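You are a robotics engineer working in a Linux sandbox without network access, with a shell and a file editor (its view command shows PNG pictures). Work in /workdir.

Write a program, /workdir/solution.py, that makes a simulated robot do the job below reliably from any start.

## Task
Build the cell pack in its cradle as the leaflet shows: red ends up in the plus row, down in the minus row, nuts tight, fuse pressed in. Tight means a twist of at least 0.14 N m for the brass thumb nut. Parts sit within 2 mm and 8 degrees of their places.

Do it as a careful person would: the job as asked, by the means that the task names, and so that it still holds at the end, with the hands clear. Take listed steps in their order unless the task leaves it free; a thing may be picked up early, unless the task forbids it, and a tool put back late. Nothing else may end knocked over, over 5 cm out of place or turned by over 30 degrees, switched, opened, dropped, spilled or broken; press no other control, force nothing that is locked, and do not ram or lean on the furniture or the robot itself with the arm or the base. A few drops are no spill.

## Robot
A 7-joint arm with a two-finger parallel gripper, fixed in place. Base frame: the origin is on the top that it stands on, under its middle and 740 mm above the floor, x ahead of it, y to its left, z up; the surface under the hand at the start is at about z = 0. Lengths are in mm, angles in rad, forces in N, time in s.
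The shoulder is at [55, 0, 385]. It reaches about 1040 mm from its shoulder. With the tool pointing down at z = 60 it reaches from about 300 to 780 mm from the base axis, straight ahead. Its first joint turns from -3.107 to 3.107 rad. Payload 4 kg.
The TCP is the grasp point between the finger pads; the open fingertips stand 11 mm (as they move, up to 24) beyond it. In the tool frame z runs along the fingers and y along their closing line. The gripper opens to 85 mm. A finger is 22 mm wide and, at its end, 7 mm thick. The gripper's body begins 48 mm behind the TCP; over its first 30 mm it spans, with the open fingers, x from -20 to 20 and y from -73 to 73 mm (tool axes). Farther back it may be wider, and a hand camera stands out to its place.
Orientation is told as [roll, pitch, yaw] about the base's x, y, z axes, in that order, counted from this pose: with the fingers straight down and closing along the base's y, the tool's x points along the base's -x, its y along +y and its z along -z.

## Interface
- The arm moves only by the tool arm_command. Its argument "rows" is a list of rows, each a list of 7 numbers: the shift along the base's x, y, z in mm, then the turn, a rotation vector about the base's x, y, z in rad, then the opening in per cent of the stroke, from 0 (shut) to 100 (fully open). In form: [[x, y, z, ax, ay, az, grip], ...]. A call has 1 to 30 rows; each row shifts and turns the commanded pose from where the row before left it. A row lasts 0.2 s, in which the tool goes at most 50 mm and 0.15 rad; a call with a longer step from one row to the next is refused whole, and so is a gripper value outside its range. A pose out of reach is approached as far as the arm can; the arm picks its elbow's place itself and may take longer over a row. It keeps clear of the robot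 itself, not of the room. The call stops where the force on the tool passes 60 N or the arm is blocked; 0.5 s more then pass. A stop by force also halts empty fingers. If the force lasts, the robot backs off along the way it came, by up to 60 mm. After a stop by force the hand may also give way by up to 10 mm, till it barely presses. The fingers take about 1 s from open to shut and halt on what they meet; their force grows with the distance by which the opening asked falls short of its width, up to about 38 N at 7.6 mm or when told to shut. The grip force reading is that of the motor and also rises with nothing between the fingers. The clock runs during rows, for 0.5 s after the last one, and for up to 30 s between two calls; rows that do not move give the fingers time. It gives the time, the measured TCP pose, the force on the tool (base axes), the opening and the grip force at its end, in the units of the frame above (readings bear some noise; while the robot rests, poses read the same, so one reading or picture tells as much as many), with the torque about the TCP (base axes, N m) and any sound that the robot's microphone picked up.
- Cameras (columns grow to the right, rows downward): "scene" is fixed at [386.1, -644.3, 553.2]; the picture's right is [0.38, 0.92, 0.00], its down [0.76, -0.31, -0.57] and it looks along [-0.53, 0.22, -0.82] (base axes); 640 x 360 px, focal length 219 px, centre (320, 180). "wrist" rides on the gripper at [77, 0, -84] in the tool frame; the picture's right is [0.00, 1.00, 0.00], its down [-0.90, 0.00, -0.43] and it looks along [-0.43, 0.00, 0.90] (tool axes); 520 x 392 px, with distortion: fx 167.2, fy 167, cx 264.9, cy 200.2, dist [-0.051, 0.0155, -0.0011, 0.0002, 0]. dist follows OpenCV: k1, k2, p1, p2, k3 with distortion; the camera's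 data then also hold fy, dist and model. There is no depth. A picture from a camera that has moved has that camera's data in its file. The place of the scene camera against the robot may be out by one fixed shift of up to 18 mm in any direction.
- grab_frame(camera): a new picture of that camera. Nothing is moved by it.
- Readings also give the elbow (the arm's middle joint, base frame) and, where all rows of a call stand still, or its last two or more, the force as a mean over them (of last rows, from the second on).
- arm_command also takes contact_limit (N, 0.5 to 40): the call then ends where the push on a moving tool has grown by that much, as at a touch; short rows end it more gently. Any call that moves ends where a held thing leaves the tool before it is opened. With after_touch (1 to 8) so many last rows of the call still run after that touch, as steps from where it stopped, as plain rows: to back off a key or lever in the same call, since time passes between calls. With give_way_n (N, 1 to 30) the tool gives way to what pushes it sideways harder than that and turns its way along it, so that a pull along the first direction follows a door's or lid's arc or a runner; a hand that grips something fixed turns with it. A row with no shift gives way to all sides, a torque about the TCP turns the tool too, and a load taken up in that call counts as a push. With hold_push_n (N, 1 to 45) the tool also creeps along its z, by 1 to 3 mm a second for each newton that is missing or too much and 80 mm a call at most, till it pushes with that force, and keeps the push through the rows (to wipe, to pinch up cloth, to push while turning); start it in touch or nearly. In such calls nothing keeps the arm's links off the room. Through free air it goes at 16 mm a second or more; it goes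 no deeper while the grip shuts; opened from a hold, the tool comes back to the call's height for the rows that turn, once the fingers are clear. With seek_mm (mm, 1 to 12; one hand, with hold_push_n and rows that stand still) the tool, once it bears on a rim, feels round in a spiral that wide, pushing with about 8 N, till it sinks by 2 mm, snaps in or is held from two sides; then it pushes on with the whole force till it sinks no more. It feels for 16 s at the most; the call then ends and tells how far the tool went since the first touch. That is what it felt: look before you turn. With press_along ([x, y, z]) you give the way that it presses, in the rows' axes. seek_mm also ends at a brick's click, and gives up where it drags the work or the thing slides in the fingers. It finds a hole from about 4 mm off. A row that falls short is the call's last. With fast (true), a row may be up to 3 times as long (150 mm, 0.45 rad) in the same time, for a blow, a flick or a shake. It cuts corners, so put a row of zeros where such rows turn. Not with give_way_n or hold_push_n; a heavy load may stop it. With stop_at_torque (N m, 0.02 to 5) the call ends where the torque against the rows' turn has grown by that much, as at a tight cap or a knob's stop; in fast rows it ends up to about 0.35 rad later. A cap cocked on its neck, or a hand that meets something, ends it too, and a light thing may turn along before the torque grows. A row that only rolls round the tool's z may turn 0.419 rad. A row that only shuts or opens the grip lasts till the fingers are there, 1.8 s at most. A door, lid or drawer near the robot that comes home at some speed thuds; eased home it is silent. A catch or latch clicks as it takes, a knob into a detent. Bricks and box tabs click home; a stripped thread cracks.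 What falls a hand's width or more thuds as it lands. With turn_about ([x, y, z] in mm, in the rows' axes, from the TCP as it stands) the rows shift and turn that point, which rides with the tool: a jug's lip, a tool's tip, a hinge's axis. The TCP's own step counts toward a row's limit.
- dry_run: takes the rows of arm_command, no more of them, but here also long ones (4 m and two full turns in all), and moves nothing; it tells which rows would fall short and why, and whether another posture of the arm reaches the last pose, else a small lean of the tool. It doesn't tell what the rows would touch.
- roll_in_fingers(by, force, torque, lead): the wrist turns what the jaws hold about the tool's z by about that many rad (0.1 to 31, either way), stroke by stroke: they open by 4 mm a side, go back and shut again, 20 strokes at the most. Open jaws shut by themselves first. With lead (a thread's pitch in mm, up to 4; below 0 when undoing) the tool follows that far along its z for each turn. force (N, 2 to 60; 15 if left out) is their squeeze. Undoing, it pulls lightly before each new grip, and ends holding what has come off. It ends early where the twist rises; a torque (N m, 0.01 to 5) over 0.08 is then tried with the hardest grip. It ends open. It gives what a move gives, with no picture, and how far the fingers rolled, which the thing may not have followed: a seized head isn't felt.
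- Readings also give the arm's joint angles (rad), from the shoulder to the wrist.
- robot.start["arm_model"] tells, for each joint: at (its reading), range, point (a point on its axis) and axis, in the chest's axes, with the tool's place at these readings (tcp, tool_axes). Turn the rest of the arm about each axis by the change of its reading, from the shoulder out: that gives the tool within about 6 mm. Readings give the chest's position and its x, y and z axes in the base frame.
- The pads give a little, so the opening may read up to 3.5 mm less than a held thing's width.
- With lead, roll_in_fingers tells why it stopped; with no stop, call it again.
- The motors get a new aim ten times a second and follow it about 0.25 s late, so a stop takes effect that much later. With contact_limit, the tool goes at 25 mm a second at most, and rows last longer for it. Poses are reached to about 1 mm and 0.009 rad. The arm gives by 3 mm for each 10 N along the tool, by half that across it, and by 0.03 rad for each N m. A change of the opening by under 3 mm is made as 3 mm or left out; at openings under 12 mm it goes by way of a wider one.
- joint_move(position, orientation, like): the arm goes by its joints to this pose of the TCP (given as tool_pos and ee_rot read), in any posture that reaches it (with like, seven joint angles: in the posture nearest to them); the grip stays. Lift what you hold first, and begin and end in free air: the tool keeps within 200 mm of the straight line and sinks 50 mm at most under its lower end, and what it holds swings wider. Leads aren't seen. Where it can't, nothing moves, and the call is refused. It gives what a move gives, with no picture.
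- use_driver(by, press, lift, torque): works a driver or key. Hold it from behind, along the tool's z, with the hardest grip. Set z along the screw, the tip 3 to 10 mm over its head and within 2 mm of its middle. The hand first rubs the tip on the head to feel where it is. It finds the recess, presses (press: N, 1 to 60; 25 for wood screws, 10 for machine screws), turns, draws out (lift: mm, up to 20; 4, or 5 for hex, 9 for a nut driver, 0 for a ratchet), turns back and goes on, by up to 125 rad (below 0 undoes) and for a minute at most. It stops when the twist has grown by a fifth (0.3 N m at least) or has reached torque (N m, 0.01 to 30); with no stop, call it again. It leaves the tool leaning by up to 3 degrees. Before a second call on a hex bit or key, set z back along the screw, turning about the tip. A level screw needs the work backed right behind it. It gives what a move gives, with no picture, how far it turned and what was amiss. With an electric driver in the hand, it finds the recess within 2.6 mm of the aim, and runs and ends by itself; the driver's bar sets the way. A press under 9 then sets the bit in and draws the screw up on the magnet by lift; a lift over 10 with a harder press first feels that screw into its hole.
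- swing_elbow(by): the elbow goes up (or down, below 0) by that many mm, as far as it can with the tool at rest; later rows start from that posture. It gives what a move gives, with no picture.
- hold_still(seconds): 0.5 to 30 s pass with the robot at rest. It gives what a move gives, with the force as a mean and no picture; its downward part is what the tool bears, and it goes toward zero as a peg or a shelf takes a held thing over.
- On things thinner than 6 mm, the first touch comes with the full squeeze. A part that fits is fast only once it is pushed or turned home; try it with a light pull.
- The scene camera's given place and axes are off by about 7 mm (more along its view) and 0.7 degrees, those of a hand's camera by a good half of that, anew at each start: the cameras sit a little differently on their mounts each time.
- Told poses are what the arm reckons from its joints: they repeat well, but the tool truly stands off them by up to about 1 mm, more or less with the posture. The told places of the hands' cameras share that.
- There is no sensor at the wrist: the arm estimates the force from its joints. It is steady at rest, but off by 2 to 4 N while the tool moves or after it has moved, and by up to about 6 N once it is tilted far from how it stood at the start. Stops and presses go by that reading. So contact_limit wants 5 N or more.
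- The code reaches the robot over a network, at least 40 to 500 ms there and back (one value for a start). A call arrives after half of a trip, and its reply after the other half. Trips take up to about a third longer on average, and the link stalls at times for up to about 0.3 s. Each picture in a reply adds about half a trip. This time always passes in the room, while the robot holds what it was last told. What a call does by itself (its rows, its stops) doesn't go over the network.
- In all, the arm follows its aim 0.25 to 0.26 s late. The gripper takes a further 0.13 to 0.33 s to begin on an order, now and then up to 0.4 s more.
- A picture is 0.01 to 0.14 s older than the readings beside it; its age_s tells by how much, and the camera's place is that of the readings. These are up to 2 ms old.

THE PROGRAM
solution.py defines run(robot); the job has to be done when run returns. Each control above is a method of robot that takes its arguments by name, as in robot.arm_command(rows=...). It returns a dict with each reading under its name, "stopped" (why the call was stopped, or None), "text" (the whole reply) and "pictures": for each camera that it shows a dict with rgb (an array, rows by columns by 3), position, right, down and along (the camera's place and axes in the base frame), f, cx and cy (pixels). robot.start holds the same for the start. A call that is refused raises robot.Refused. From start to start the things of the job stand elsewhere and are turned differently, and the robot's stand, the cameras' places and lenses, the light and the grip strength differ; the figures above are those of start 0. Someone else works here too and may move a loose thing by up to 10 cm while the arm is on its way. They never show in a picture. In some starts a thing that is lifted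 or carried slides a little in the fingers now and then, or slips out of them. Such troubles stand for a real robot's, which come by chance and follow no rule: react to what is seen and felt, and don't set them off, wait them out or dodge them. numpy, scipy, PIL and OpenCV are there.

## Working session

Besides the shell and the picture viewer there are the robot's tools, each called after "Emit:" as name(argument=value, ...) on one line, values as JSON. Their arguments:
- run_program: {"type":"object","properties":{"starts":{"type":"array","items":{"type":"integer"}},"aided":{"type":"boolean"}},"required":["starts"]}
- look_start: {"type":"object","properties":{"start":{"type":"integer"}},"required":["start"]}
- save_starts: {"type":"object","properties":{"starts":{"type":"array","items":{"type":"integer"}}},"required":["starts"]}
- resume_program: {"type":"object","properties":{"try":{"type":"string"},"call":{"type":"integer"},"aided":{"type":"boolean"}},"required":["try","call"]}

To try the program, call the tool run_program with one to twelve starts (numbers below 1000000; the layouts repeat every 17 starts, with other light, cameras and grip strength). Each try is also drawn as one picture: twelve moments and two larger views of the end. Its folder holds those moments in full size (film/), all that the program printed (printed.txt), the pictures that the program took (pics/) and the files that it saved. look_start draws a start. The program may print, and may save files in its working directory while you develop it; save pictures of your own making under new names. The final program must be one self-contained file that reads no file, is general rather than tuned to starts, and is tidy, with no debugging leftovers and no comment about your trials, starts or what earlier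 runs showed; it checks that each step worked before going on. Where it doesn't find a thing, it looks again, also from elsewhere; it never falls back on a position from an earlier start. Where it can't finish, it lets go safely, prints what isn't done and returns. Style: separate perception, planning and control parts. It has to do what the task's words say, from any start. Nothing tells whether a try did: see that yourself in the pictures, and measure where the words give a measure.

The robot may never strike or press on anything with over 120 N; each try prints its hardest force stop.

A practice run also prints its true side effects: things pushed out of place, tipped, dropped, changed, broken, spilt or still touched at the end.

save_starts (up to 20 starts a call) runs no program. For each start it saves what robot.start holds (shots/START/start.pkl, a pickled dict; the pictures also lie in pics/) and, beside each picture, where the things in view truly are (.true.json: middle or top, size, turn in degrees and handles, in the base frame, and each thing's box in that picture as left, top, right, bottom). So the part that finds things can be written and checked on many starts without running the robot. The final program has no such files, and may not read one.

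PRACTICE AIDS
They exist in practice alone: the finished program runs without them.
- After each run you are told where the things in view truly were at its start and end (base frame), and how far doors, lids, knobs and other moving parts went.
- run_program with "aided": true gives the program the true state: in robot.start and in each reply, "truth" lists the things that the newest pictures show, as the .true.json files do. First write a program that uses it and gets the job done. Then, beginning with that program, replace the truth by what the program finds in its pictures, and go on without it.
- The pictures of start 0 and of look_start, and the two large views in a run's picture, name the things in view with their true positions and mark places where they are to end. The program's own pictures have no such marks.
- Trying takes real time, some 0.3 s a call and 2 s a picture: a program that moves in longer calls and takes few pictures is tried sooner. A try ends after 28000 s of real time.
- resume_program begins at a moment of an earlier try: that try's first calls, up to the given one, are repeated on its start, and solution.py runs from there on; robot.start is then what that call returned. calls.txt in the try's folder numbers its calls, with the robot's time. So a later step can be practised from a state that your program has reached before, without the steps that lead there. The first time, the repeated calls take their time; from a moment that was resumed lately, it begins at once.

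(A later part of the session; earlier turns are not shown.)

```bash
cd /workdir && cat src/a_geometry.py src/b_models.py
```

```text
"""Build the cell pack in its cradle in the order of the leaflet.

The file has five parts: geometry, the models of the things, perception,
planning and control. The job at its end ties them together.
Lengths are in mm, angles in rad and forces in N; poses are 4 x 4 matrices.
"""
import contextlib
import itertools
import math
import re
from collections import Counter
from dataclasses import dataclass, field
from functools import cached_property, lru_cache

import cv2
import numpy as np
from scipy.spatial.transform import Rotation

# =============================================================================
# Geometry
# =============================================================================

X, Y, Z = np.eye(3)
PI = math.pi


def turn(axis, angle=1.0):
    """The pose that turns about an axis through the origin."""
    T = np.eye(4)
    T[:3, :3] = Rotation.from_rotvec(np.asarray(axis, float) * angle).as_matrix()
    return T


def shift(*xyz):
    T = np.eye(4)
    T[:3, 3] = np.ravel(xyz)
    return T


def inv(T):
    return np.linalg.inv(T)


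def carry(T, points):
    return np.asarray(points, float) @ T[:3, :3].T + T[:3, 3]


def norm(v):
    return np.linalg.norm(v, axis=-1)


def unit(v):
    return v / np.maximum(norm(v), 1e-9)[..., None]


def dot(a, b):
    return (a * b).sum(-1)


def ramp(value, low, high):
    return np.clip((value - low) / (high - low), 0, 1)


def wrap(angle):
    return (angle + PI) % (2 * PI) - PI


def heading(v):
    return math.atan2(v[1], v[0])


def rotation_between(A, B):
    """The rotation vector, in base axes, that turns pose A into pose B."""
    return Rotation.from_matrix(B[:3, :3] @ A[:3, :3].T).as_rotvec()


def angle_between(a, b):
    return math.acos(np.clip(a @ b, -1, 1))


def is_upright(pose, within=0.3):
    """Does the pose's z point up or down?"""
    return abs(pose[2, 2]) > math.cos(within)


def moved(T, offset, rotation=(0, 0, 0), about=None):
    """Pose T turned about a point and then shifted, both in base axes."""
    about = T[:3, 3] if about is None else about
    return shift(about + offset) @ turn(rotation) @ shift(-about) @ T


def swing(a, b):
    """The shortest rotation vector that takes direction a to direction b."""
    return unit(np.cross(a, b)) * angle_between(a, b)


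def frame_at(point, up, across):
    """A pose whose y points across and whose z is as near to `up` as can be."""
    frame = shift(point)
    frame[:3, 2] = unit(up - dot(up, across) * across)
    frame[:3, 1] = across
    frame[:3, 0] = np.cross(across, frame[:3, 2])
    return frame


def ring(count):
    angles = (np.arange(count) + 0.5) * 2 * PI / count
    return np.stack([np.cos(angles), np.sin(angles), 0 * angles], 1)


@dataclass
class Solid:
    """A box, or a cylinder along z, centred on its pose."""
    pose: np.ndarray
    half: np.ndarray
    round: bool = False
    colour: str = None

    def at(self, T):
        return Solid(T @ self.pose, self.half, self.round, self.colour)

    @cached_property
    def top(self):
        return self.pose[2, 3] + np.abs(self.pose[2, :3]) @ self.half

    def local(self, points):
        return (points - self.pose[:3, 3]) @ self.pose[:3, :3]

    def distance(self, points):
        """Signed distance of points from the surface."""
        p = np.abs(self.local(points))
        if self.round:
            over = np.stack([np.hypot(p[..., 0], p[..., 1]), p[..., 2]], -1) - self.half[1:]
        else:
            over = p - self.half
        return norm(np.maximum(over, 0)) + np.minimum(over.max(-1), 0)

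    def hides(self, eye, points, skin=0.4):
        """Which of the points lie behind or in the solid, seen from the eye."""
        half = np.maximum(self.half - skin, 0.05)
        start = self.local(eye)
        ray = self.local(points) - start
        ray[np.abs(ray) < 1e-9] = 1e-9
        a, b = (-half - start) / ray, (half - start) / ray
        enter, leave = np.minimum(a, b).max(1), np.maximum(a, b).min(1)
        if self.round:
            square = dot(ray[:, :2], ray[:, :2])
            middle = -(ray[:, :2] @ start[:2]) / square
            chord = middle ** 2 - (start[:2] @ start[:2] - half[0] ** 2) / square
            reach = np.sqrt(np.maximum(chord, 0))
            enter, leave = np.maximum(enter, middle - reach), np.minimum(leave, middle + reach)
        return np.maximum(enter, 0) < np.minimum(leave, 1)

    def surface(self, spacing):
        """Points on the surface, corners included, and their normals."""
        steps = [np.linspace(-h, h, max(2, math.ceil(2 * h / spacing) + 1)) for h in self.half]
        points, normals = [], []
        if self.round:
            around = ring(max(12, math.ceil(2 * PI * self.half[0] / spacing)))
            for z in steps[2]:
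                points.append(around * self.half[0] + z * Z)
                normals.append(around)
            for side, share in itertools.product((-1, 1), (0.5, 0.85)):
                points.append(around * self.half[0] * share + side * self.half[2] * Z)
                normals.append(np.tile(side * Z, (len(around), 1)))
        else:
            for axis, side in itertools.product(range(3), (-1, 1)):
                spans = [[side * self.half[axis]] if k == axis else steps[k] for k in range(3)]
                points.append(np.array(list(itertools.product(*spans))))
                normals.append(np.tile(side * np.eye(3)[axis], (len(points[-1]), 1)))
        return carry(self.pose, np.vstack(points)), np.vstack(normals) @ self.pose[:3, :3].T


def box(length, width, z0, z1, at=(0, 0), yaw=0.0, colour=None):
    return Solid(shift(*at, (z0 + z1) / 2) @ turn(Z, yaw),
                 np.array([length, width, z1 - z0]) / 2, False, colour)


def cylinder(radius, z0, z1, at=(0, 0), colour=None):
    return Solid(shift(*at, (z0 + z1) / 2), np.array([radius, radius, (z1 - z0) / 2]), True, colour)


def clearances(points, solids, enough):
    """How near the points come to each of the solids that may be nearer than a distance."""
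    low, high = points.min(0), points.max(0)
    middle, radius = (low + high) / 2, norm(high - low) / 2
    for solid in solids:
        if solid.top > low[2] - enough and solid.distance(middle) < radius + enough:
            yield solid.distance(points).min()


def clearance(points, solids, enough=8.0):
    """How near the points come to the solids, up to a distance that is enough."""
    return min([enough, *clearances(points, solids, enough)])


# =============================================================================
# Models of the things
# =============================================================================
# The bench frame lies on the table under the middle of the cradle: x runs along
# the rows of cells and y points from the plus row to the minus row and the
# leaflet. A part's frame lies in the middle of its underside as it is built in.

BOARD_TOP, CRADLE_TOP, ROD_TOP, POCKET_FLOOR = 10.0, 28.0, 96.0, 16.0
POCKETS_X, ROW_Y, RODS_X = (-34.5, -11.5, 11.5, 34.5), 15.0, (-58.0, 58.0)
FUSE_WIDTH, FUSE_THICKNESS, FUSE_HEIGHT, BLADE = 19.0, 5.2, 18.5, 6.5
NUT_PITCH = 0.8
SEARCH_X, SEARCH_Y, CABLES_X = (-400, 520), (-380, 235), -355

# How an edge shows: the outline against what lies behind, the same for the
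# edges of a top face only, or a painted border.
OUTLINE, TOP_OUTLINE, PAINTED = range(3)

# Mixes of red, green and blue that are higher inside a thing than around it.
# "any" takes a step of any colour.
CONTRASTS = {
    "red": (0.6, -1.0, 0.4), "teal": (-1.0, 0.5, 0.5), "green": (-0.5, 1.0, -0.5),
    "blue": (-0.5, -0.5, 1.0), "yellow": (0.5, 0.5, -1.0), "copper": (1.0, 0.0, -1.0),
    "white": (0.33, 0.33, 0.33), "any": (0.0, 0.0, 0.0),
}


class Shape:
    """The solids of a thing, and the edges by which it is found in a picture."""

    def __init__(self, *solids):
        self.solids = list(solids)
        self.holes = []
        self.mantles = []
        self.marks = []
        self.points, self.face, self.out, self.contrast = (np.zeros((0, 3)) for _ in range(4))
        self.mode = np.zeros(0, int)
        samples = [solid.surface(4.0) for solid in solids]
        self.skin = np.vstack([points for points, _ in samples])
        self.middle = (self.skin.min(0) + self.skin.max(0)) / 2
        self.radius = norm(self.skin - self.middle).max()
        self.long_axis = np.ptp(self.skin, axis=0).argmax()

    def add(self, points, face, out, contrast, mode):
        """Edge points between a face with normal `face` and one with normal `out`."""
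        points = np.asarray(points, float)
        self.points = np.vstack([self.points, points])
        self.face = np.vstack([self.face, np.broadcast_to(face, points.shape)])
        self.out = np.vstack([self.out, np.broadcast_to(out, points.shape)])
        self.contrast = np.vstack([self.contrast, np.tile(CONTRASTS[contrast], (len(points), 1))])
        self.mode = np.append(self.mode, [mode] * len(points))

    def circle(self, centre, radius, contrast, mode, hole=False, face=Z):
        around = ring(int(np.clip(radius * 3, 12, 28)))
        self.add(around * radius + centre, face, -around if hole else around, contrast, mode)

    def line(self, start, end, face, out, contrast, mode):
        count = int(np.clip(norm(np.subtract(end, start)) / 1.5, 1, 24))
        self.add(np.linspace(start, end, count + 2)[1:-1], face, out, contrast, mode)

    def rectangle(self, centre, length, width, contrast, mode, face=Z, corner=0.8):
        half = np.array([length, width, 0]) / 2
        for (along, across), side in itertools.product(((X, Y), (Y, X)), (-1, 1)):
            middle, span = centre + side * across * half, along * (half - corner)
            self.line(middle - span, middle + span, face, side * across, contrast, mode)

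    def cross(self, centre, length, width, contrast):
        for (along, across), end, side in itertools.product(((X, Y), (Y, X)), (-1, 1), (-1, 1)):
            base = centre + side * across * width / 2
            self.line(base + end * along * (width / 2 + 0.3), base + end * along * length / 2,
                      Z, side * across, contrast, PAINTED)
            self.add([centre + end * along * length / 2 + side * across * 0.5], Z, end * along, contrast, PAINTED)

    def outline(self, solid, contrast, ends=(-1, 1), corner=0.8):
        """The silhouette of one of the solids."""
        centre, half = solid.pose[:3, 3], solid.half
        for end in ends:
            if solid.round:
                self.circle(centre + end * half * Z, half[0], contrast, OUTLINE, face=end * Z)
            else:
                self.rectangle(centre + end * half * Z, *(2 * half[:2]), contrast, OUTLINE, end * Z, corner)
        if solid.round:
            self.mantles.append((solid, contrast))
        elif half[2] > 2:
            for i, j in itertools.product((-1, 1), (-1, 1)):
                self.line(centre + half * (i, j, -0.9), centre + half * (i, j, 0.9), i * X, j * Y, contrast, OUTLINE)

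    def hole(self, centre, radius, contrast):
        self.holes.append((np.asarray(centre, float), radius))
        self.circle(centre, radius, contrast, TOP_OUTLINE, hole=True)

    @cached_property
    def colours(self):
        """For each colour, points of the surface that have it and their normals."""
        patches = [(colour, np.array(points), np.tile(Z, (len(points), 1))) for colour, points in self.marks]
        for solid in self.solids:
            if solid.colour:
                points, normals = solid.surface(2.5 if self.radius < 40 else 4.0)
                keep = np.ones(len(points), bool)
                for centre, radius in self.holes:
                    keep &= norm(points - centre) > radius + 0.7
                patches.append((solid.colour, points[keep], normals[keep]))
        return patches

    def edges_seen_from(self, eye):
        """Points, tangents, outward directions and contrasts of the edges that show."""
        sight = unit(eye - self.points)
        face, side = dot(sight, self.face), dot(sight, self.out)
        shows = np.choose(self.mode, [face * side < 0, (face > 0.1) & (side < 0.03), face > 0.2])
        outward = self.out + self.face * (self.mode == OUTLINE)[:, None]
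        edges = [[a[shows] for a in (self.points, np.cross(self.face, self.out), outward, self.contrast)]]
        for solid, contrast in self.mantles:
            offset = (eye - solid.pose[:3, 3]) * (1, 1, 0)
            radius, height = solid.half[1:]
            if norm(offset) < 1.5 * radius:
                continue
            heights = np.linspace(-height, height, int(height / 1.5) + 3)[1:-1, None]
            for side in (-1, 1):
                out = carry(turn(Z, side * math.acos(radius / norm(offset))), unit(offset))
                points = solid.pose[:3, 3] + radius * out + heights * Z
                edges.append([points] + [np.tile(v, (len(points), 1)) for v in (Z, out, CONTRASTS[contrast])])
        return [np.vstack(column) for column in zip(*edges)]


def cell_shape():
    body, cap = cylinder(9, 0, 56, colour="teal"), cylinder(9, 56, 64, colour="red")
    shape = Shape(body, cap, cylinder(4, 64, 65))
    shape.outline(body, "teal", ends=(-1,))
    shape.outline(cap, "red", ends=(1,))
    shape.add(ring(28) * 9 + 56 * Z, ring(28), Z, "teal", PAINTED)
    shape.circle(64.5 * Z, 4, "red", PAINTED, hole=True)
    shape.circle(0 * Z, 7.2, "teal", PAINTED, hole=True, face=-Z)
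    shape.holes += [(64 * Z, 5), (0 * Z, 8.2)]
    return shape


def sleeve_shape():
    shape = Shape(cylinder(6.5, 0, 44, colour="beige"))
    shape.outline(shape.solids[0], "any")
    shape.hole(44 * Z, 2.75, "white")
    shape.circle(44 * Z, 2.75, "white", PAINTED, hole=True)
    shape.circle(0 * Z, 2.75, "white", PAINTED, hole=True, face=-Z)
    shape.marks.append(("bore", ring(4) + 44 * Z))
    return shape


def grid_shape():
    shape = Shape(box(134, 56, 0, 8, colour="white"), *[cylinder(6.5, 8, 12, (x, 0)) for x in RODS_X])
    shape.rectangle(8 * Z, 134, 56, "white", TOP_OUTLINE, corner=4)
    for x, y in itertools.product(POCKETS_X, (-ROW_Y, ROW_Y)):
        shape.hole((x, y, 8), 9.4, "white")
    for x in RODS_X:
        shape.hole((x, 0, 12), 2.75, "white")
    return shape


def bar_shape(colour):
    strip, post = box(106, 12, 0, 3, colour="copper"), cylinder(5.8, 3, 15, colour=colour)
    shape = Shape(strip, post)
    shape.outline(strip, "copper", corner=2.5)
    shape.outline(post, colour)
    for x in (-49, 49):
        shape.hole((x, 0, 3), 2, "copper")
    shape.holes.append((15 * Z, 3.5))
    return shape


def board_shape():
    plate = box(134, 54, 0, 3, colour="green")
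    shape = Shape(plate, box(23, 8.4, 3, 11), *[box(10, 8, 3, 5, (x, 0)) for x in (-30, 30)])
    shape.outline(plate, "green", corner=4)
    for side, colour in ((-1, "red"), (1, "blue")):
        shape.circle((0, side * ROW_Y, 3), 10.2, colour, PAINTED)
        shape.hole((side * 58, 0, 3), 2.9, "green")
        shape.holes.append((np.array([0, side * ROW_Y, 3]), 11))
        shape.marks.append((colour, [(x, side * 18, 3) for x in (-27, -24, 24, 27)]))
        for x in (-25.55, 25.55):
            shape.rectangle(np.array([x, side * 18, 3]), 9.3, 7.3, colour, PAINTED)
    return shape


def nut_shape():
    shape = Shape(cylinder(10, 0, 10, colour="brass"))
    shape.marks.append(("bore", ring(4) * 0.7 + 10 * Z))
    shape.circle(10 * Z, 9.6, "yellow", TOP_OUTLINE)
    shape.outline(cylinder(9.7, 0, 10), "yellow", ends=(-1,))
    shape.hole(10 * Z, 2.25, "yellow")
    shape.circle(10 * Z, 2.25, "yellow", PAINTED, hole=True)
    return shape


def fuse_shape():
    body = box(FUSE_WIDTH, FUSE_THICKNESS, BLADE, FUSE_HEIGHT, colour="yellow")
    blades = [box(5, 0.8, 0, BLADE, (x, 0)) for x in (-4.6, 4.6)]
    shape = Shape(body, *blades)
    shape.outline(body, "yellow")
    return shape


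def cradle_shape():
    shape = Shape(box(136, 58, BOARD_TOP, CRADLE_TOP), *[cylinder(2.5, CRADLE_TOP, ROD_TOP, (x, 0)) for x in RODS_X])
    for x in (-57, 57):
        shape.cross(np.array([x, -19.5, CRADLE_TOP]), 15.3, 4.5, "red")
        shape.rectangle(np.array([x, 18.5, CRADLE_TOP]), 15.3, 4.5, "blue", PAINTED)
    return shape


SHAPES = {
    "cell": cell_shape(), "sleeve": sleeve_shape(), "grid": grid_shape(),
    "plus bar": bar_shape("red"), "minus bar": bar_shape("blue"),
    "board": board_shape(), "nut": nut_shape(), "fuse": fuse_shape(),
}
CRADLE = cradle_shape()
ROUND_KINDS = ("cell", "sleeve", "nut")
UPRIGHT, ON_SIDE, UPSIDE_DOWN = np.eye(4), turn(X, PI / 2), turn(X, PI)


def laid(kind, tilt):
    """The pose of a tilted part that touches the ground with its middle over the origin."""
    shape = SHAPES[kind]
    return shift(*-carry(tilt, shape.middle)[:2], -carry(tilt, shape.skin)[:, 2].min()) @ tilt


WORK_BOARD = box(700, 300, -5, BOARD_TOP, (0, 50))
LEAFLET = box(480, 6, 0, 303).at(shift(0, 223, 0) @ turn(X, -0.505))
FIXTURES = [
    box(3000, 3000, -50, 0), WORK_BOARD, LEAFLET, *CRADLE.solids,
    box(82, 76, 10, 24), box(154, 42, 10, 24),                                # clamps of the cradle
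    *[box(78, 78, 10, 26, (x, -25)) for x in (-165, 165)],                    # cell racks
    *[cylinder(2.2, 10, 22, (x, -35)) for x in (-245, 245)],                  # pegs for the sleeves
    box(26, 14, 10, 20, (265, 60)),                                           # fuse stand
    box(60, 8, 10, 17, (-190, 75), 0.087), box(60, 8, 10, 17, (-190, 130), -0.07),
    *[box(6, 40, 10, 17, (x, 0)).at(shift(*at, 0) @ turn(Z, yaw))             # rails under grid and board
      for at, yaw in (((-5, 120), 0.052), ((175, 130), -0.087)) for x in (-50, 50)],
    box(160, 220, 0, 55, (460, 175)),                                         # cloth
    box(100, 3000, 0, 1500, (610, 0)),                                        # wall
]
ROBOT_FOOT = box(240, 352, 63, 109, (16.5, 42.5))    # with the berth that the arm keeps from it
ROBOT_BASE = [ROBOT_FOOT, cylinder(50, 100, 400, (60, 0)), cylinder(30, 100, 1000, (-50, 160))]

CAMERA_IN_TOOL = shift(77, 0, -84) @ turn(Y, -0.4445)


def fingertip(gap):
    """How far the fingertips stand beyond the TCP; they swing on links."""
    return math.sqrt(57.5 ** 2 - (gap / 2 - 5.7) ** 2) - 33.0


def link(a, b, width, thickness):
    """A bar of the finger mechanism between two points (y, z) of the tool frame."""
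    a, b = np.array([0, *a]), np.array([0, *b])
    pose = shift((a + b) / 2) @ turn(X, math.atan2(a[1] - b[1], b[2] - a[2]))
    return Solid(pose, np.array([width, thickness, norm(b - a) + thickness / 2]) / 2)


@lru_cache(maxsize=None)
def hand_solids(gap):
    """The hand in the tool frame at an opening in whole mm: the two pads come first."""
    face, tip = gap / 2, fingertip(gap)
    pad = box(22, 7, tip - 38, tip, (0, face + 3.5))
    knuckle, crank = (face + 25.5, tip - 51), (55 + 7 * gap / 85, -63 - 24 * gap / 85)
    links = [link((face + 7, tip - 40), knuckle, 27, 13), link(knuckle, crank, 16, 12),
             link((face + 7.5, tip - 45), (13, -77), 39, 12)]
    other = turn(Z, PI)
    return [pad, pad.at(other), *links, *[solid.at(other) for solid in links],
            box(76, 86, -140, -63), cylinder(47, -330, -140), box(50, 30, -150, -105, (55, 0)),
            box(48, 48, -32, -0.5).at(CAMERA_IN_TOOL)]


@dataclass(eq=False)
class Part:
    kind: str
    pose: np.ndarray
    score: float = 0.0

    @property
    def shape(self):
        return SHAPES[self.kind]

    @property
    def middle(self):
        return carry(self.pose, self.shape.middle)

    @property
    def skin(self):
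        return carry(self.pose, self.shape.skin)

    def solids(self):
        return [solid.at(self.pose) for solid in self.shape.solids]


@dataclass
class Bench:
    """What is known of the work place."""
    pose: np.ndarray
    loose: list = field(default_factory=list)
    built: dict = field(default_factory=dict)

    def fixtures(self):
        return [solid.at(self.pose) for solid in FIXTURES] + ROBOT_BASE

    def parts(self):
        return [*self.loose, *self.built.values()]

    def open_places(self, places):
        return [place for place in places if place.name not in self.built]

    def solids(self, without=None):
        return self.fixtures() + [solid for part in self.parts() if part is not without for solid in part.solids()]

    def floor(self, points):
        """The height of the work board or the table under points."""
        return BOARD_TOP * (WORK_BOARD.distance(carry(inv(self.pose), points) * (1, 1, 0)) < 0)

    def roof(self, points):
        """The height of whatever is broad enough to lie on at the points: racks, cradle and pack too."""
        heights = self.floor(points)
        for solid in self.solids():
            if is_upright(solid.pose) and BOARD_TOP < solid.top < ROD_TOP and solid.half[0] > 8:
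                over = solid.distance(points * (1, 1, 0) + solid.pose[2, 3] * Z) < 5
                heights = np.maximum(heights, solid.top * over)
        return heights


@dataclass(eq=False)
class Place:
    """Where a part is to go."""
    name: str
    kind: str
    pose: np.ndarray        # in the bench frame
    entry: float = 0.0      # how far above its seat the part meets what it goes into
    spins: int = 2          # in how many ways the fingers may stand round a round part there
    lean: float = 1.7       # how far the hand may lean there

    def targets(self, bench):
        """The poses that are all the same for the part."""
        middle = SHAPES[self.kind].middle
        alike = {"sleeve": [UPSIDE_DOWN], "nut": [UPSIDE_DOWN], "cell": [], "board": []}.get(self.kind, [turn(Z, PI)])
        return [bench.pose @ self.pose @ shift(middle) @ T @ shift(-middle) for T in (UPRIGHT, *alike)]

    def holds(self, part, bench, above=2.0):
        """Does a part sit here, or no more than so far above its seat?"""
        axes = [2] if self.kind in ROUND_KINDS else [0, 2]
        for target in self.targets(bench) if part.kind == self.kind else []:
            off = part.middle - carry(target, part.shape.middle)
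            if norm(off[:2]) < 2.5 and -3 < off[2] < above and dot(part.pose.T, target.T)[axes].min() > math.cos(0.14):
                return True
        return False

    def threads(self, part, bench):
        """Is the part a nut on this place's rod?"""
        return self.kind == "nut" and self.name is not None and self.holds(part, bench, self.entry - 2)


# The steps of the leaflet.
STEPS = [
    [Place(f"plus cell {n}", "cell", shift(x, -ROW_Y, POCKET_FLOOR), 12) for n, x in enumerate(POCKETS_X, 1)],
    [Place(f"minus cell {n}", "cell", shift(x, ROW_Y, POCKET_FLOOR + 65) @ UPSIDE_DOWN, 12)
     for n, x in enumerate(POCKETS_X, 1)],
    [Place(f"sleeve {n}", "sleeve", shift(x, 0, CRADLE_TOP), 68, lean=0.5) for n, x in enumerate(RODS_X, 1)],
    [Place("grid", "grid", shift(0, 0, 72), 24)],
    [Place("plus bar", "plus bar", shift(0, -ROW_Y, 81), 4, lean=0.5)],
    [Place("minus bar", "minus bar", shift(0, ROW_Y, 81), 4, lean=0.5)],
    [Place("board", "board", shift(0, 0, 84), 12)],
    [Place(f"nut {n}", "nut", shift(x, 0, 87), 9, spins=8, lean=0.05) for n, x in enumerate(RODS_X, 1)],
    [Place("fuse", "fuse", shift(0, 0, 95 - BLADE), BLADE + 1.5)],
]
PLACES = [place for step in STEPS for place in step]
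```

```bash
cd /workdir && cat src/c_perception.py
```

```text
# =============================================================================
# Perception
# =============================================================================

HUES = {"red": (358, 13), "copper": (25, 10), "brass": (38, 8), "yellow": (52, 9),
        "green": (145, 20), "teal": (184, 17), "blue": (222, 16)}
BOARD_RGB = np.array([113.0, 118.0, 127.0])
PROFILE_STEP = 0.5


class Camera:
    """What is learnt about the hand camera: the error of its mount and its colour cast."""

    def __init__(self):
        self.mount_error = np.eye(4)
        self.gains = np.ones(3)


class View:
    """A picture of the hand camera."""

    def __init__(self, picture, camera, tool, gap):
        self.camera, self.raw, self.tool, self.gap = camera, picture["rgb"], tool, gap
        axes = np.array([picture[name] for name in ("right", "down", "along")], float).T
        self.told = shift(picture["position"]) @ turn(Rotation.from_matrix(axes).as_rotvec())
        self.focal = np.array([picture["f"], picture.get("fy", picture["f"])])
        self.centre = np.array([picture["cx"], picture["cy"]])
        self.distortion = picture.get("dist", np.zeros(5))
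        self.hand = [solid.at(tool) for solid in hand_solids(round(gap))[:-2]]
        self.cache = {}

    @property
    def pose(self):
        return self.told @ self.camera.mount_error

    @property
    def eye(self):
        return self.pose[:3, 3]

    def project(self, points):
        pose = self.pose
        local = (points - pose[:3, 3]) @ pose[:3, :3]
        depth = np.maximum(local[..., 2], 0.3 * norm(local))
        x, y = local[..., 0] / depth, local[..., 1] / depth
        k1, k2, p1, p2, k3 = self.distortion
        r2 = x * x + y * y
        gain = 1 + r2 * (k1 + r2 * (k2 + r2 * k3))
        bent = [x * gain + 2 * p1 * x * y + p2 * (r2 + 2 * x * x), y * gain + p1 * (r2 + 2 * y * y) + 2 * p2 * x * y]
        return np.stack(bent, -1) * self.focal + self.centre

    def within(self, pixels):
        height, width = self.raw.shape[:2]
        return ((pixels > 4) & (pixels < (width - 4, height - 4))).all(-1)

    def sees(self, points, solids=()):
        """Which points are in the picture and hidden neither by the hand nor by the solids."""
        seen = self.within(self.project(points))
        if not seen.any():
            return seen
        eye, middle = self.eye, points.mean(0)
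        spread, sight = norm(points - middle).max(), middle - eye
        for solid in self.hand + list(solids):
            offset = solid.pose[:3, 3] - eye
            aside = norm(offset - sight * np.clip(offset @ sight / (sight @ sight), 0, 1))
            if aside < spread + norm(solid.half):
                seen &= ~solid.hides(eye, points)
        return seen

    def free_of_hand(self):
        """1 for the pixels in which the hand doesn't show, else 0."""
        mask = np.ones(self.raw.shape[:2], np.float32)
        for solid in self.hand:
            pixels = self.project(solid.surface(10.0)[0]).astype(np.int32)
            cv2.fillConvexPoly(mask, cv2.convexHull(pixels), 0)
        return mask

    def image(self, colour=None):
        """The picture without its cast, or how well each pixel fits a colour (0 to 1)."""
        key = (colour, *self.camera.gains)
        if key not in self.cache:
            self.cache[key] = (self.raw * self.camera.gains if colour is None else self.match(colour)).astype(np.float32)
        return self.cache[key]

    def match(self, colour):
        hue, saturation, value = cv2.split(cv2.cvtColor(self.image(), cv2.COLOR_RGB2HSV))
        if colour == "white":
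            return ramp(value, 60, 190) * ramp(saturation, 0.4, 0.25)
        if colour == "glare":
            return ramp(self.raw.max(-1), 235, 250)
        if colour == "bore":
            around = cv2.morphologyEx(value, cv2.MORPH_CLOSE, np.ones((15, 15)))
            return ramp(value / (around + 1), 0.8, 0.4)
        if colour == "beige":
            warmth = self.image() @ np.float32(CONTRASTS["yellow"]) / (value + 1)
            return ramp(warmth, 0.03, 0.07) * ramp(saturation, 0.3, 0.2) * ramp(value, 25, 45)
        middle, width = HUES[colour]
        off = np.abs((hue - middle + 180) % 360 - 180)
        return ramp(off, 1.3 * width, 0.7 * width) * ramp(saturation, 0.2, 0.4) * ramp(value * saturation, 6, 16)

    def sample(self, pixels, colour=None):
        """Values of image(colour) at a table of pixels."""
        return cv2.remap(self.image(colour), pixels.astype(np.float32), None, cv2.INTER_LINEAR,
                         borderMode=cv2.BORDER_REPLICATE)


def balance_colours(camera, views, bench=None):
    """Take the cast out, by the work board's grey or, before that is found, by the whole picture."""
    colours = []
    for view in views:
        if bench is None:
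            colours.append(view.raw[:220:4, ::4].reshape(-1, 3) * BOARD_RGB / BOARD_RGB.mean())
        else:
            spots = carry(bench.pose, [(x, y, BOARD_TOP) for x in range(-330, 331, 20) for y in range(-90, 191, 20)])
            pixels = view.project(spots[view.sees(spots, bench.fixtures())]).astype(int)
            colours.append(view.raw[pixels[:, 1], pixels[:, 0]])
    colours = np.vstack(colours) + 1.0
    level = colours.mean(1, keepdims=True)
    camera.gains = BOARD_RGB / (np.median(colours / level, 0) * np.median(level))


# ---- fitting the edges of a shape to pictures -------------------------------

@dataclass
class Matches:
    """Model edge points, and how far from each the picture's edge lies."""
    points: np.ndarray
    slopes: np.ndarray      # pixels across the edge for each mm that the point moves
    misses: np.ndarray
    strengths: np.ndarray

    def weights(self, scale):
        found = self.strengths > 2.5
        typical = np.median(self.strengths[found]) if found.any() else 1.0
        return found * ramp(self.strengths / typical, 0.15, 0.7) / (1 + (self.misses / scale) ** 2) ** 2

    def rows(self, about):
        """How the misses shrink with a shift and with a turn about a point."""
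        return np.hstack([self.slopes, np.cross(self.points - about, self.slopes)])

    def hits(self):
        return (np.abs(self.misses) < 0.9) & (self.strengths > 4)


def visible_edges(view, shape, pose, solids):
    edges = shape.edges_seen_from(carry(inv(pose), view.eye))
    own = [solid.at(pose) for solid in shape.solids]
    seen = view.sees(carry(pose, edges[0]), [*solids, *own]) if len(edges[0]) else []
    return [column[seen] for column in edges]


def match_edges(view, edges, pose, reach):
    """Search up to `reach` pixels across each model edge for the step in colour."""
    points, contrast = carry(pose, edges[0]), edges[3]
    pixels = view.project(points)
    motion = np.stack([view.project(points + 0.1 * axis) - pixels for axis in (X, Y, Z)], -1) / 0.1
    along, outward = (dot(motion, (v @ pose[:3, :3].T)[:, None]) for v in edges[1:3])
    across = unit(along[:, ::-1] * (1, -1))
    across *= np.sign(dot(across, outward))[:, None]
    steps = np.arange(-round(reach / PROFILE_STEP) - 4, round(reach / PROFILE_STEP) + 5) * PROFILE_STEP
    profile = view.sample(pixels[:, None] + steps[:, None] * across[:, None])
    fall = (profile[:, :-4] + 1.5 * profile[:, 1:-3] - 1.5 * profile[:, 3:-1] - profile[:, 4:]) / 3.5
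    steps = steps[2:-2]
    fall = np.where(contrast.any(1)[:, None], dot(fall, contrast[:, None]), norm(fall) / math.sqrt(3))
    inner = fall[:, 1:-1]
    peaks = (inner >= fall[:, :-2]) & (inner > fall[:, 2:])
    best = (inner * peaks * np.exp(-0.5 * (steps[1:-1] / reach) ** 2)).argmax(1)
    index = np.arange(len(points))
    a, b, c = (fall[index, best + k] for k in range(3))
    misses = steps[best + 1] + PROFILE_STEP * np.clip(0.5 * (a - c) / np.minimum(a - 2 * b + c, -1e-6), -1, 1)
    return Matches(points, dot(motion.transpose(0, 2, 1), across[:, None]), misses, b * peaks[index, best])


def fit_pose(views, shape, pose, spread, solids=(), axes=np.eye(3), reaches=(4, 3, 2, 1.5, 1.5), about=None):
    """Move a shape till its edges lie on those in the views.

    `spread` tells how far the pose may be off, along and about the given axes.
    Returns the pose and the share of the visible edge points that were found.
    """
    about = shape.middle if about is None else about
    frame = np.kron(np.eye(2), axes) * np.asarray(spread, float)
    total, hits = np.zeros(6), []
    for count, reach in enumerate(reaches):
        if count % 2 == 0:
            edges = [(view, visible_edges(view, shape, pose, solids)) for view in views]
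        pivot = carry(pose, about)
        lhs, rhs, hits = np.eye(6), -total, []
        for view, seen in edges:
            if len(seen[0]):
                matches = match_edges(view, seen, pose, reach)
                rows = matches.rows(pivot) @ frame
                weights = matches.weights(reach / 1.5 if reach > 1.5 else 0.7) / 0.6 ** 2
                lhs = lhs + rows.T @ (rows * weights[:, None])
                rhs = rhs + rows.T @ (matches.misses * weights)
                hits.extend(matches.hits())
        step = np.linalg.solve(lhs, rhs)
        total += step
        pose = moved(pose, *np.split(frame @ step, 2), about=pivot)
    return pose, sum(hits) / max(len(hits), np.clip(len(views), 1, 3) * len(shape.points) / 6)


def colour_share(views, shape, pose, solids=()):
    """How well the pictures show each of the shape's colours where it should be (0 to 1)."""
    shares, weights = [], []
    hiding = [*solids, *[solid.at(pose) for solid in shape.solids]]
    for colour, points, normals in shape.colours:
        points, normals, values = carry(pose, points), normals @ pose[:3, :3].T, []
        for view in views:
            facing = points[dot(unit(view.eye - points), normals) > 0.35]
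            facing = facing[view.sees(facing, hiding)] if len(facing) else facing
            if len(facing):
                pixels = view.project(facing)[None]
                values.extend(np.maximum(view.sample(pixels, colour), 0.5 * view.sample(pixels, "glare"))[0])
        if values:
            shares.append(max(np.mean(values), 0.02))
            weights.append(min(len(values), 12))
    return math.exp(np.average(np.log(shares), weights=weights)) if shares else 0.0


# ---- the cradle and the camera's mount --------------------------------------

def plane_grid(frame, xs, ys, z, step):
    """A table of points on a level plane of a frame."""
    x, y = np.meshgrid(np.arange(*xs, step), np.arange(*ys, step))
    return carry(frame, np.stack([x, y, np.full(x.shape, float(z))], -1))


def best_peaks(score, count, radius):
    """The highest places (row, column) of a table, at least `radius` cells apart."""
    score, places = score.copy(), []
    for _ in range(count):
        row, column = np.unravel_index(score.argmax(), score.shape)
        places.append((row, column))
        cv2.circle(score, (int(column), int(row)), int(radius), -9.0, -1)
    return places


def cradle_guesses(view, count=3, step=3.0):
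    """Bench poses at which two red and two blue marks show on a dark block, the best first."""
    points = plane_grid(shift(view.eye * (1, 1, 0)), (-480, 480), (-480, 480), CRADLE_TOP, step)
    pixels = view.project(points)
    seen = view.within(pixels).astype(np.float32)
    rgb = view.sample(pixels)
    level = rgb.mean(-1)
    red, blue = (np.tanh(3 * cv2.GaussianBlur(ramp(rgb @ np.float32(CONTRASTS[c]), 8, 35) * seen, (0, 0), 1.1))
                 for c in ("red", "blue"))
    dark = cv2.blur(ramp(level, 110, 55) * ramp(np.ptp(rgb, axis=-1), 30, 15) * seen, (3, 3))
    plain = ramp(np.ptp(rgb, axis=-1), 40, 20)
    pattern = [(red, (-57, -19.5)), (red, (57, -19.5)), (blue, (-57, 18.5)), (blue, (57, 18.5))]
    pattern += [(dark, (x, 0)) for x in (-35, -12, 12, 35)] + [(plain, (x, 52)) for x in (-40, 40)]
    yaws = np.arange(0, 2 * PI, 0.04)
    scores = []
    for yaw in yaws:
        layers = [np.roll(layer, -np.round(carry(turn(Z, yaw), (*spot, 0))[1::-1] / step).astype(int), (0, 1))
                  for layer, spot in pattern]
        scores.append(np.prod([0.2 + layer for layer in layers[:4]], 0) * (0.1 + np.mean(layers[4:8], 0)) * (1 + np.mean(layers[8:], 0)))
    scores = np.array(scores, np.float32)
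    scores += (np.roll(scores, 1, 0) + np.roll(scores, -1, 0)) / 2
    score = scores.max(0) / 2
    return [shift(points[place] * (1, 1, 0)) @ turn(Z, yaws[scores[(slice(None), *place)].argmax()])
            for place in best_peaks(score, count, 10) if score[place] > 0.15]


def locate_cradle(view):
    """The bench pose that one picture shows and the share of the marks' edges found, or None."""
    fits = [fit_pose([view], CRADLE, guess, (5, 5, 6, 0, 0, 0.04), reaches=(5, 4, 3, 2, 1.5, 1.5)) for guess in cradle_guesses(view)]
    pose, share = max(fits, key=lambda fit: fit[1], default=(None, 0))
    return (moved(pose, -pose[2, 3] * Z), share) if share > 0.5 else None


def centre_mount(camera, first, second):
    """Take most of the mount's error out by two views from opposite sides. Returns the bench pose or None."""
    fits = [locate_cradle(view) for view in (first, second)]
    if None in fits:
        return None
    miss = (fits[1][0] - fits[0][0])[:3, 3] / 2
    camera.mount_error = camera.mount_error @ shift(miss @ first.pose[:3, :3])
    return moved(fits[0][0], miss)


def calibrate(camera, views, bench):
    """Fit the camera's mount and the bench pose to the cradle's marks. Returns the share of edges found."""
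    spread = np.array([5, 5, 5, 0.008, 0.008, 0.008, 30, 30, 0.2])
    total, hits = np.zeros(9), []
    for reach in (8, 8, 6, 4, 3, 2, 1.5, 1.5):
        lhs, rhs, hits = np.eye(9), -total, []
        for view in views:
            edges = visible_edges(view, CRADLE, bench.pose, bench.solids())
            if not len(edges[0]):
                continue
            matches = match_edges(view, edges, bench.pose, reach)
            of_mount = -matches.rows(view.eye) @ np.kron(np.eye(2), view.pose[:3, :3])
            rows = np.hstack([of_mount, matches.rows(bench.pose[:3, 3])[:, [0, 1, 5]]]) * spread
            weights = matches.weights(reach / 2)
            lhs = lhs + rows.T @ (rows * weights[:, None])
            rhs = rhs + rows.T @ (matches.misses * weights)
            hits.extend(matches.hits())
        step = np.linalg.solve(lhs, rhs)
        total += step
        step = step * spread
        camera.mount_error = camera.mount_error @ shift(step[:3]) @ turn(step[3:6])
        bench.pose = moved(bench.pose, (*step[6:8], 0), step[8] * Z)
    return np.mean(hits) if hits else 0.0
```

```bash
cd /workdir && cat src/d_finding.py
```

```text
# ---- finding the loose parts ------------------------------------------------

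class Scan:
    """The colours in the space above the bench, as far as several views agree on them."""
    STEP, MARGIN = 2.0, 50

    def __init__(self, views, bench, ground_height):
        self.views = [(view, view.free_of_hand()) for view in views]
        self.ground = plane_grid(bench.pose, SEARCH_X, SEARCH_Y, 0, self.STEP)
        self.ground[..., 2] = ground_height(self.ground)
        self.sights, self.layers = {}, {}

    def sight(self, height):
        """For each view: where a layer lies in it, and how much the view counts there."""
        if height not in self.sights:
            points = self.ground + height * Z
            self.sights[height] = []
            for view, free in self.views:
                pixels = view.project(points).astype(np.float32)
                weight = cv2.remap(free, pixels, None, cv2.INTER_NEAREST) / norm(points - view.eye)
                weight *= ~ROBOT_FOOT.hides(view.eye, points.reshape(-1, 3)).reshape(weight.shape)
                self.sights[height].append((view, pixels, weight.astype(np.float32)))
        return self.sights[height]

    def layer(self, colour, height):
        if (colour, height) not in self.layers:
            total = sum(view.sample(pixels, colour) * weight for view, pixels, weight in self.sight(height))
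            mean = total / (sum(weight for _, _, weight in self.sight(height)) + 1e-3)
            self.layers[colour, height] = np.pad(mean, self.MARGIN)
        return self.layers[colour, height]

    def mean(self, colour, points):
        """The mean of a colour over a pattern of points, for every place of the pattern."""
        rows, columns = self.ground.shape[:2]
        total = np.zeros((rows, columns), np.float32)
        for x, y, height in points:
            i, j = (self.MARGIN + round(v / self.STEP) for v in (y, x))
            total += self.layer(colour, 6 * int(height / 6) + 2)[i:i + rows, j:j + columns]
        return total / len(points)


class Rest:
    """One way in which a kind of part lies on a level floor, and its pattern of colours."""

    def __init__(self, kind, tilt=UPRIGHT, yaw_span=0.0, propped=0.0):
        self.kind, shape = kind, SHAPES[kind]
        self.pose = shift(propped * Z) @ laid(kind, tilt)
        self.yaws = np.arange(0, yaw_span or 1e-3, min(0.4, 5 / shape.radius))
        self.pattern = [(solid.colour, *self.probes(shape, solid)) for solid in shape.solids if solid.colour]
        if tilt[2, 2] < -0.5:
            del self.pattern[1:]    # a cell's red end or a bar's post may be hidden then
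        if tilt[2, 2] > 0.5:
            for colour, points in shape.marks:
                self.pattern.append((colour, carry(self.pose, points), carry(self.pose, ring(6) * 6 + points[0])))

    def probes(self, shape, solid):
        """Points within a solid, where its colour should show, and beside it, where it should not."""
        pick = np.random.default_rng(0).permutation
        inside = Solid(solid.pose, np.maximum(solid.half - 2.5, 0.1), solid.round).surface(4.0)[0]
        for centre, radius in shape.holes:
            inside = inside[norm((inside - centre)[:, :2 if radius > 9 else 3]) > radius]
        placed = solid.at(self.pose)
        points, normals = placed.surface(4.0)
        beside = pick((points + 6 * normals)[np.abs(normals[:, 2]) < 0.3])[:16]
        beside[:, 2] = placed.pose[2, 3]
        openings = [carry(self.pose, centre) for centre, radius in shape.holes if radius > 9]
        return pick(carry(self.pose, inside))[:28], np.array([*beside, *openings, *openings])

    def score(self, scan, yaw):
        spin = turn(Z, yaw)
        scores = [scan.mean(colour, carry(spin, inside)) - scan.mean(colour, carry(spin, beside))
                  for colour, inside, beside in self.pattern]
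        return np.prod(np.maximum(scores, 0), 0) ** (1 / len(scores))

    def guesses(self, scan, bench, count):
        scores = np.array([self.score(scan, yaw) for yaw in self.yaws])
        score, poses = scores.max(0), []
        for row, column in best_peaks(score, count, 6):
            if score[row, column] > max(0.1, 0.4 * score.max()):
                spin = turn(Z, heading(bench.pose[:3, 0]) + self.yaws[scores[:, row, column].argmax()])
                poses.append(shift(scan.ground[row, column]) @ spin @ self.pose)
        return poses


RESTS = [
    Rest("cell"), Rest("cell", UPSIDE_DOWN), Rest("cell", ON_SIDE, 2 * PI),
    Rest("sleeve"), Rest("sleeve", ON_SIDE, PI), Rest("nut"), Rest("fuse", ON_SIDE, PI),
    Rest("grid", yaw_span=PI, propped=4), Rest("board", yaw_span=2 * PI, propped=4),
    *[Rest(bar, tilt, span, propped) for bar in ("plus bar", "minus bar")
      for tilt, span, propped in ((UPRIGHT, PI, 3), (ON_SIDE, 2 * PI, 0))],
]
# How a part may come to lie after a fall.
ODD_RESTS = [
    *[Rest("cell", turn(X, roll), 2 * PI) for roll in (0.5, 1.15, 2.0, 2.65)],
    *[Rest("sleeve", turn(X, roll), 2 * PI) for roll in (0.5, 1.15)],
    Rest("nut", turn(X, 0.6), 2 * PI), Rest("nut", ON_SIDE, PI),
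    *[Rest("fuse", tilt, 2 * PI) for tilt in (UPRIGHT, UPSIDE_DOWN, turn(Y, PI / 2), turn(X, 1.0), turn(X, 2.15))],
    *[Rest(bar, tilt, 2 * PI) for bar in ("plus bar", "minus bar")
      for tilt in (turn(X, 0.7), turn(X, 2.3), UPSIDE_DOWN, turn(Y, 0.35))],
    *[Rest(plate, turn(axis, 0.35), 2 * PI) for plate in ("grid", "board") for axis in (X, Y)],
]


def nearest_views(views, point, count, solids=()):
    seeing = [view for view in views if view.sees(point[None], solids)[0]]
    return sorted(seeing, key=lambda view: norm(view.eye - point))[:count]


def blade_contrast(views, pose):
    """How much the brightness varies across the place of each of a fuse's blades."""
    spots = carry(pose, [[(x, 0, z) for z in (1.5, 3, 4.5)] for x in range(-8, 9)])
    changes = [np.abs(np.diff(view.sample(view.project(spots)).mean((1, 2)))) for view in views]
    return sum(change.reshape(2, -1).sum(1).min() for change in changes)


def measure(views, part, bench, spread=None):
    """The part as it fits the views best, with a score (0 to 1) for its edges and colours."""
    shape, tilt = part.shape, min(0.15, part.shape.radius / 200)
    near = [solid for solid in bench.solids(without=part) if solid.distance(part.middle) < 250]
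    pose, edges = fit_pose(views, shape, part.pose, spread or (4, 4, 4, tilt, tilt, 0.15), near,
                           reaches=(5, 4, 3, 2, 1.5, 1.5))
    if part.kind == "fuse" and not spread:
        other_way = pose @ shift((BLADE + FUSE_HEIGHT) * Z) @ turn(Y, PI)
        pose = max(pose, other_way, key=lambda way: blade_contrast(views, way))
    return Part(part.kind, pose, math.sqrt(edges * colour_share(views, shape, pose, near)))


def search(views, part, bench, spread=None):
    """Like measure, for a part that may be a finger's width off its pose."""
    others = Bench(bench.pose, [other for other in bench.loose if other is not part], bench.built)
    offsets = [8 * X, -8 * X, 8 * Y, -8 * Y]
    if not spread:
        offsets += [length * part.pose[:3, part.shape.long_axis] for length in (-14, -7, 7, 14)]
    here, *beside = (measure(views, Part(part.kind, shift(offset) @ part.pose), others, spread)
                     for offset in (0 * Z, *offsets))
    best = max(beside, key=lambda fit: fit.score)
    return best if best.score > here.score + 0.04 else here


def seat_shift(view, bench, point, held):
    """How far a point of the pack lies off its place, as the pack's top or the cradle shows in a view."""
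    top = bench.built.get("board") or bench.built.get("grid")
    shape, pose = (top.shape, top.pose) if top else (CRADLE, bench.pose)
    hiding = [solid for part in (*bench.parts(), held) if part is not top for solid in part.solids()]
    seen, share = fit_pose([view], shape, pose, (1, 1, 0.3, 0.002, 0.002, 0.01), hiding, reaches=(3, 2, 1.5, 1.5))
    return (carry(seen @ inv(pose), point) - point) * (1, 1, 0) * (share > 0.45)


def measure_held(view, held, bench):
    """The part in the fingers, with its pose in the tool frame.

    One picture can't tell a shift across the fingers from a slide along them. The
    first is small, as the part was seen when it was gripped; the second goes down.
    """
    shape, pose = held.shape, view.tool @ held.pose
    grip_point = carry(inv(held.pose), (fingertip(view.gap) - 5) * Z)
    axes = frame_at(0 * Z, Z, view.tool[:3, 1])[:3, :3]

    def fit(start, spread, reaches):
        return fit_pose([view], shape, start, spread, bench.solids(), axes, reaches, grip_point)
    best, _ = fit(pose, (0.6, 0.6, 0.15, 0.003, 0.003, 0.01), (3, 2, 1.5, 1.5))
    across = (carry(best, grip_point) - carry(pose, grip_point)) @ axes[:, 0]
    most = 0.0 if held.kind == "nut" else 0.7       # the glare on a nut's top blurs its edges
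    best = shift((np.clip(across, -most, most) - across) * axes[:, 0]) @ best
    _, share = fit(best, np.zeros(6), (1.5,))
    sway = 0.08 if shape.radius > 20 else 0.003
    slid, slid_share = max((fit(shift(-drop * Z) @ pose, (0.05, 0.6, 2, 0.003, sway, 0.01), (5, 4, 3, 2, 1.5, 1.5))
                            for drop in (0, 4, 8, 12)), key=lambda result: result[1])
    note("slide", share=share, slid=slid_share, drop=(carry(pose, grip_point) - carry(slid, grip_point))[2])
    drop = (carry(pose, grip_point) - carry(slid, grip_point))[2]
    if slid_share > share + 0.15 and drop > (2.5 if held.kind == "nut" else -1):
        best, share = slid, slid_share
    return Part(held.kind, inv(view.tool) @ best, share)


def levelled(part, bench):
    """The part level and on the floor, unless it leans on something or lies too far from that."""
    pose, skin, extents = part.pose, part.skin, np.ptp(part.shape.skin, axis=0) / 2
    props = [solid for solid in bench.solids(without=part) if solid.top > BOARD_TOP + 1]
    free = np.ptp(bench.floor(skin)) == 0 and clearance(skin, props) > 2.5
    for axis, extent in enumerate(extents):
        direction = pose[:3, axis]
        if abs(direction[2]) < min((3.0 if free else 1.3) / extent, 0.4):
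            pose = moved(pose, 0 * Z, swing(direction, unit(direction * (1, 1, 0))), part.middle)
    skin = carry(pose, part.shape.skin)
    heights = skin[:, 2] - bench.floor(skin)
    above = heights[heights > -4].min(initial=9)
    return Part(part.kind, shift(-above * Z) @ pose if above < (3 if free else 2) else pose, part.score)


def overlaps(part, other):
    """Do two parts claim the same space?"""
    if norm(part.middle - other.middle) > part.shape.radius + other.shape.radius:
        return False
    return any(np.mean(np.min([solid.distance(a.skin) for solid in b.solids()], 0) < 0.5) > 0.2
               for a, b in ((part, other), (other, part)))


def find_parts(views, bench, wanted, expected=()):
    """The loose parts that the views show: of each kind as many as wanted, or fewer."""
    bare, found = Bench(bench.pose, [], bench.built), []
    candidates = [measure(nearest_views(views, guess.middle, 6), guess, bare) for guess in expected]
    on_floor, on_top = Scan(views, bare, bare.floor), Scan(views, bare, bare.roof)
    for scan, rests, odds in ((on_floor, RESTS, 1.0), (on_top, RESTS, 1.0), (on_floor, ODD_RESTS, 0.88)):
        unsure = wanted - Counter(part.kind for part in found if part.score > 0.6)
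        for rest in [rest for rest in rests if rest.kind in unsure]:
            count = sum(place.kind == rest.kind for place in PLACES) + 5
            for guess in [Part(rest.kind, pose) for pose in rest.guesses(scan, bare, count)]:
                part = measure(nearest_views(views, guess.middle, 6), guess, bare)
                among_plugs = carry(inv(bench.pose), part.middle)[0] < CABLES_X     # they look much like parts
                part.score *= odds * (0.7 if among_plugs else 1.0)
                candidates.append(part)
        found = []
        for part in sorted(candidates, key=lambda part: -part.score):
            missing = wanted[part.kind] - sum(other.kind == part.kind for other in found)
            if missing and part.score > 0.4 and not any(overlaps(part, other) for other in found + bare.parts()):
                found.append(levelled(part, bare))
    note("candidates", parts=candidates)
    return found
```

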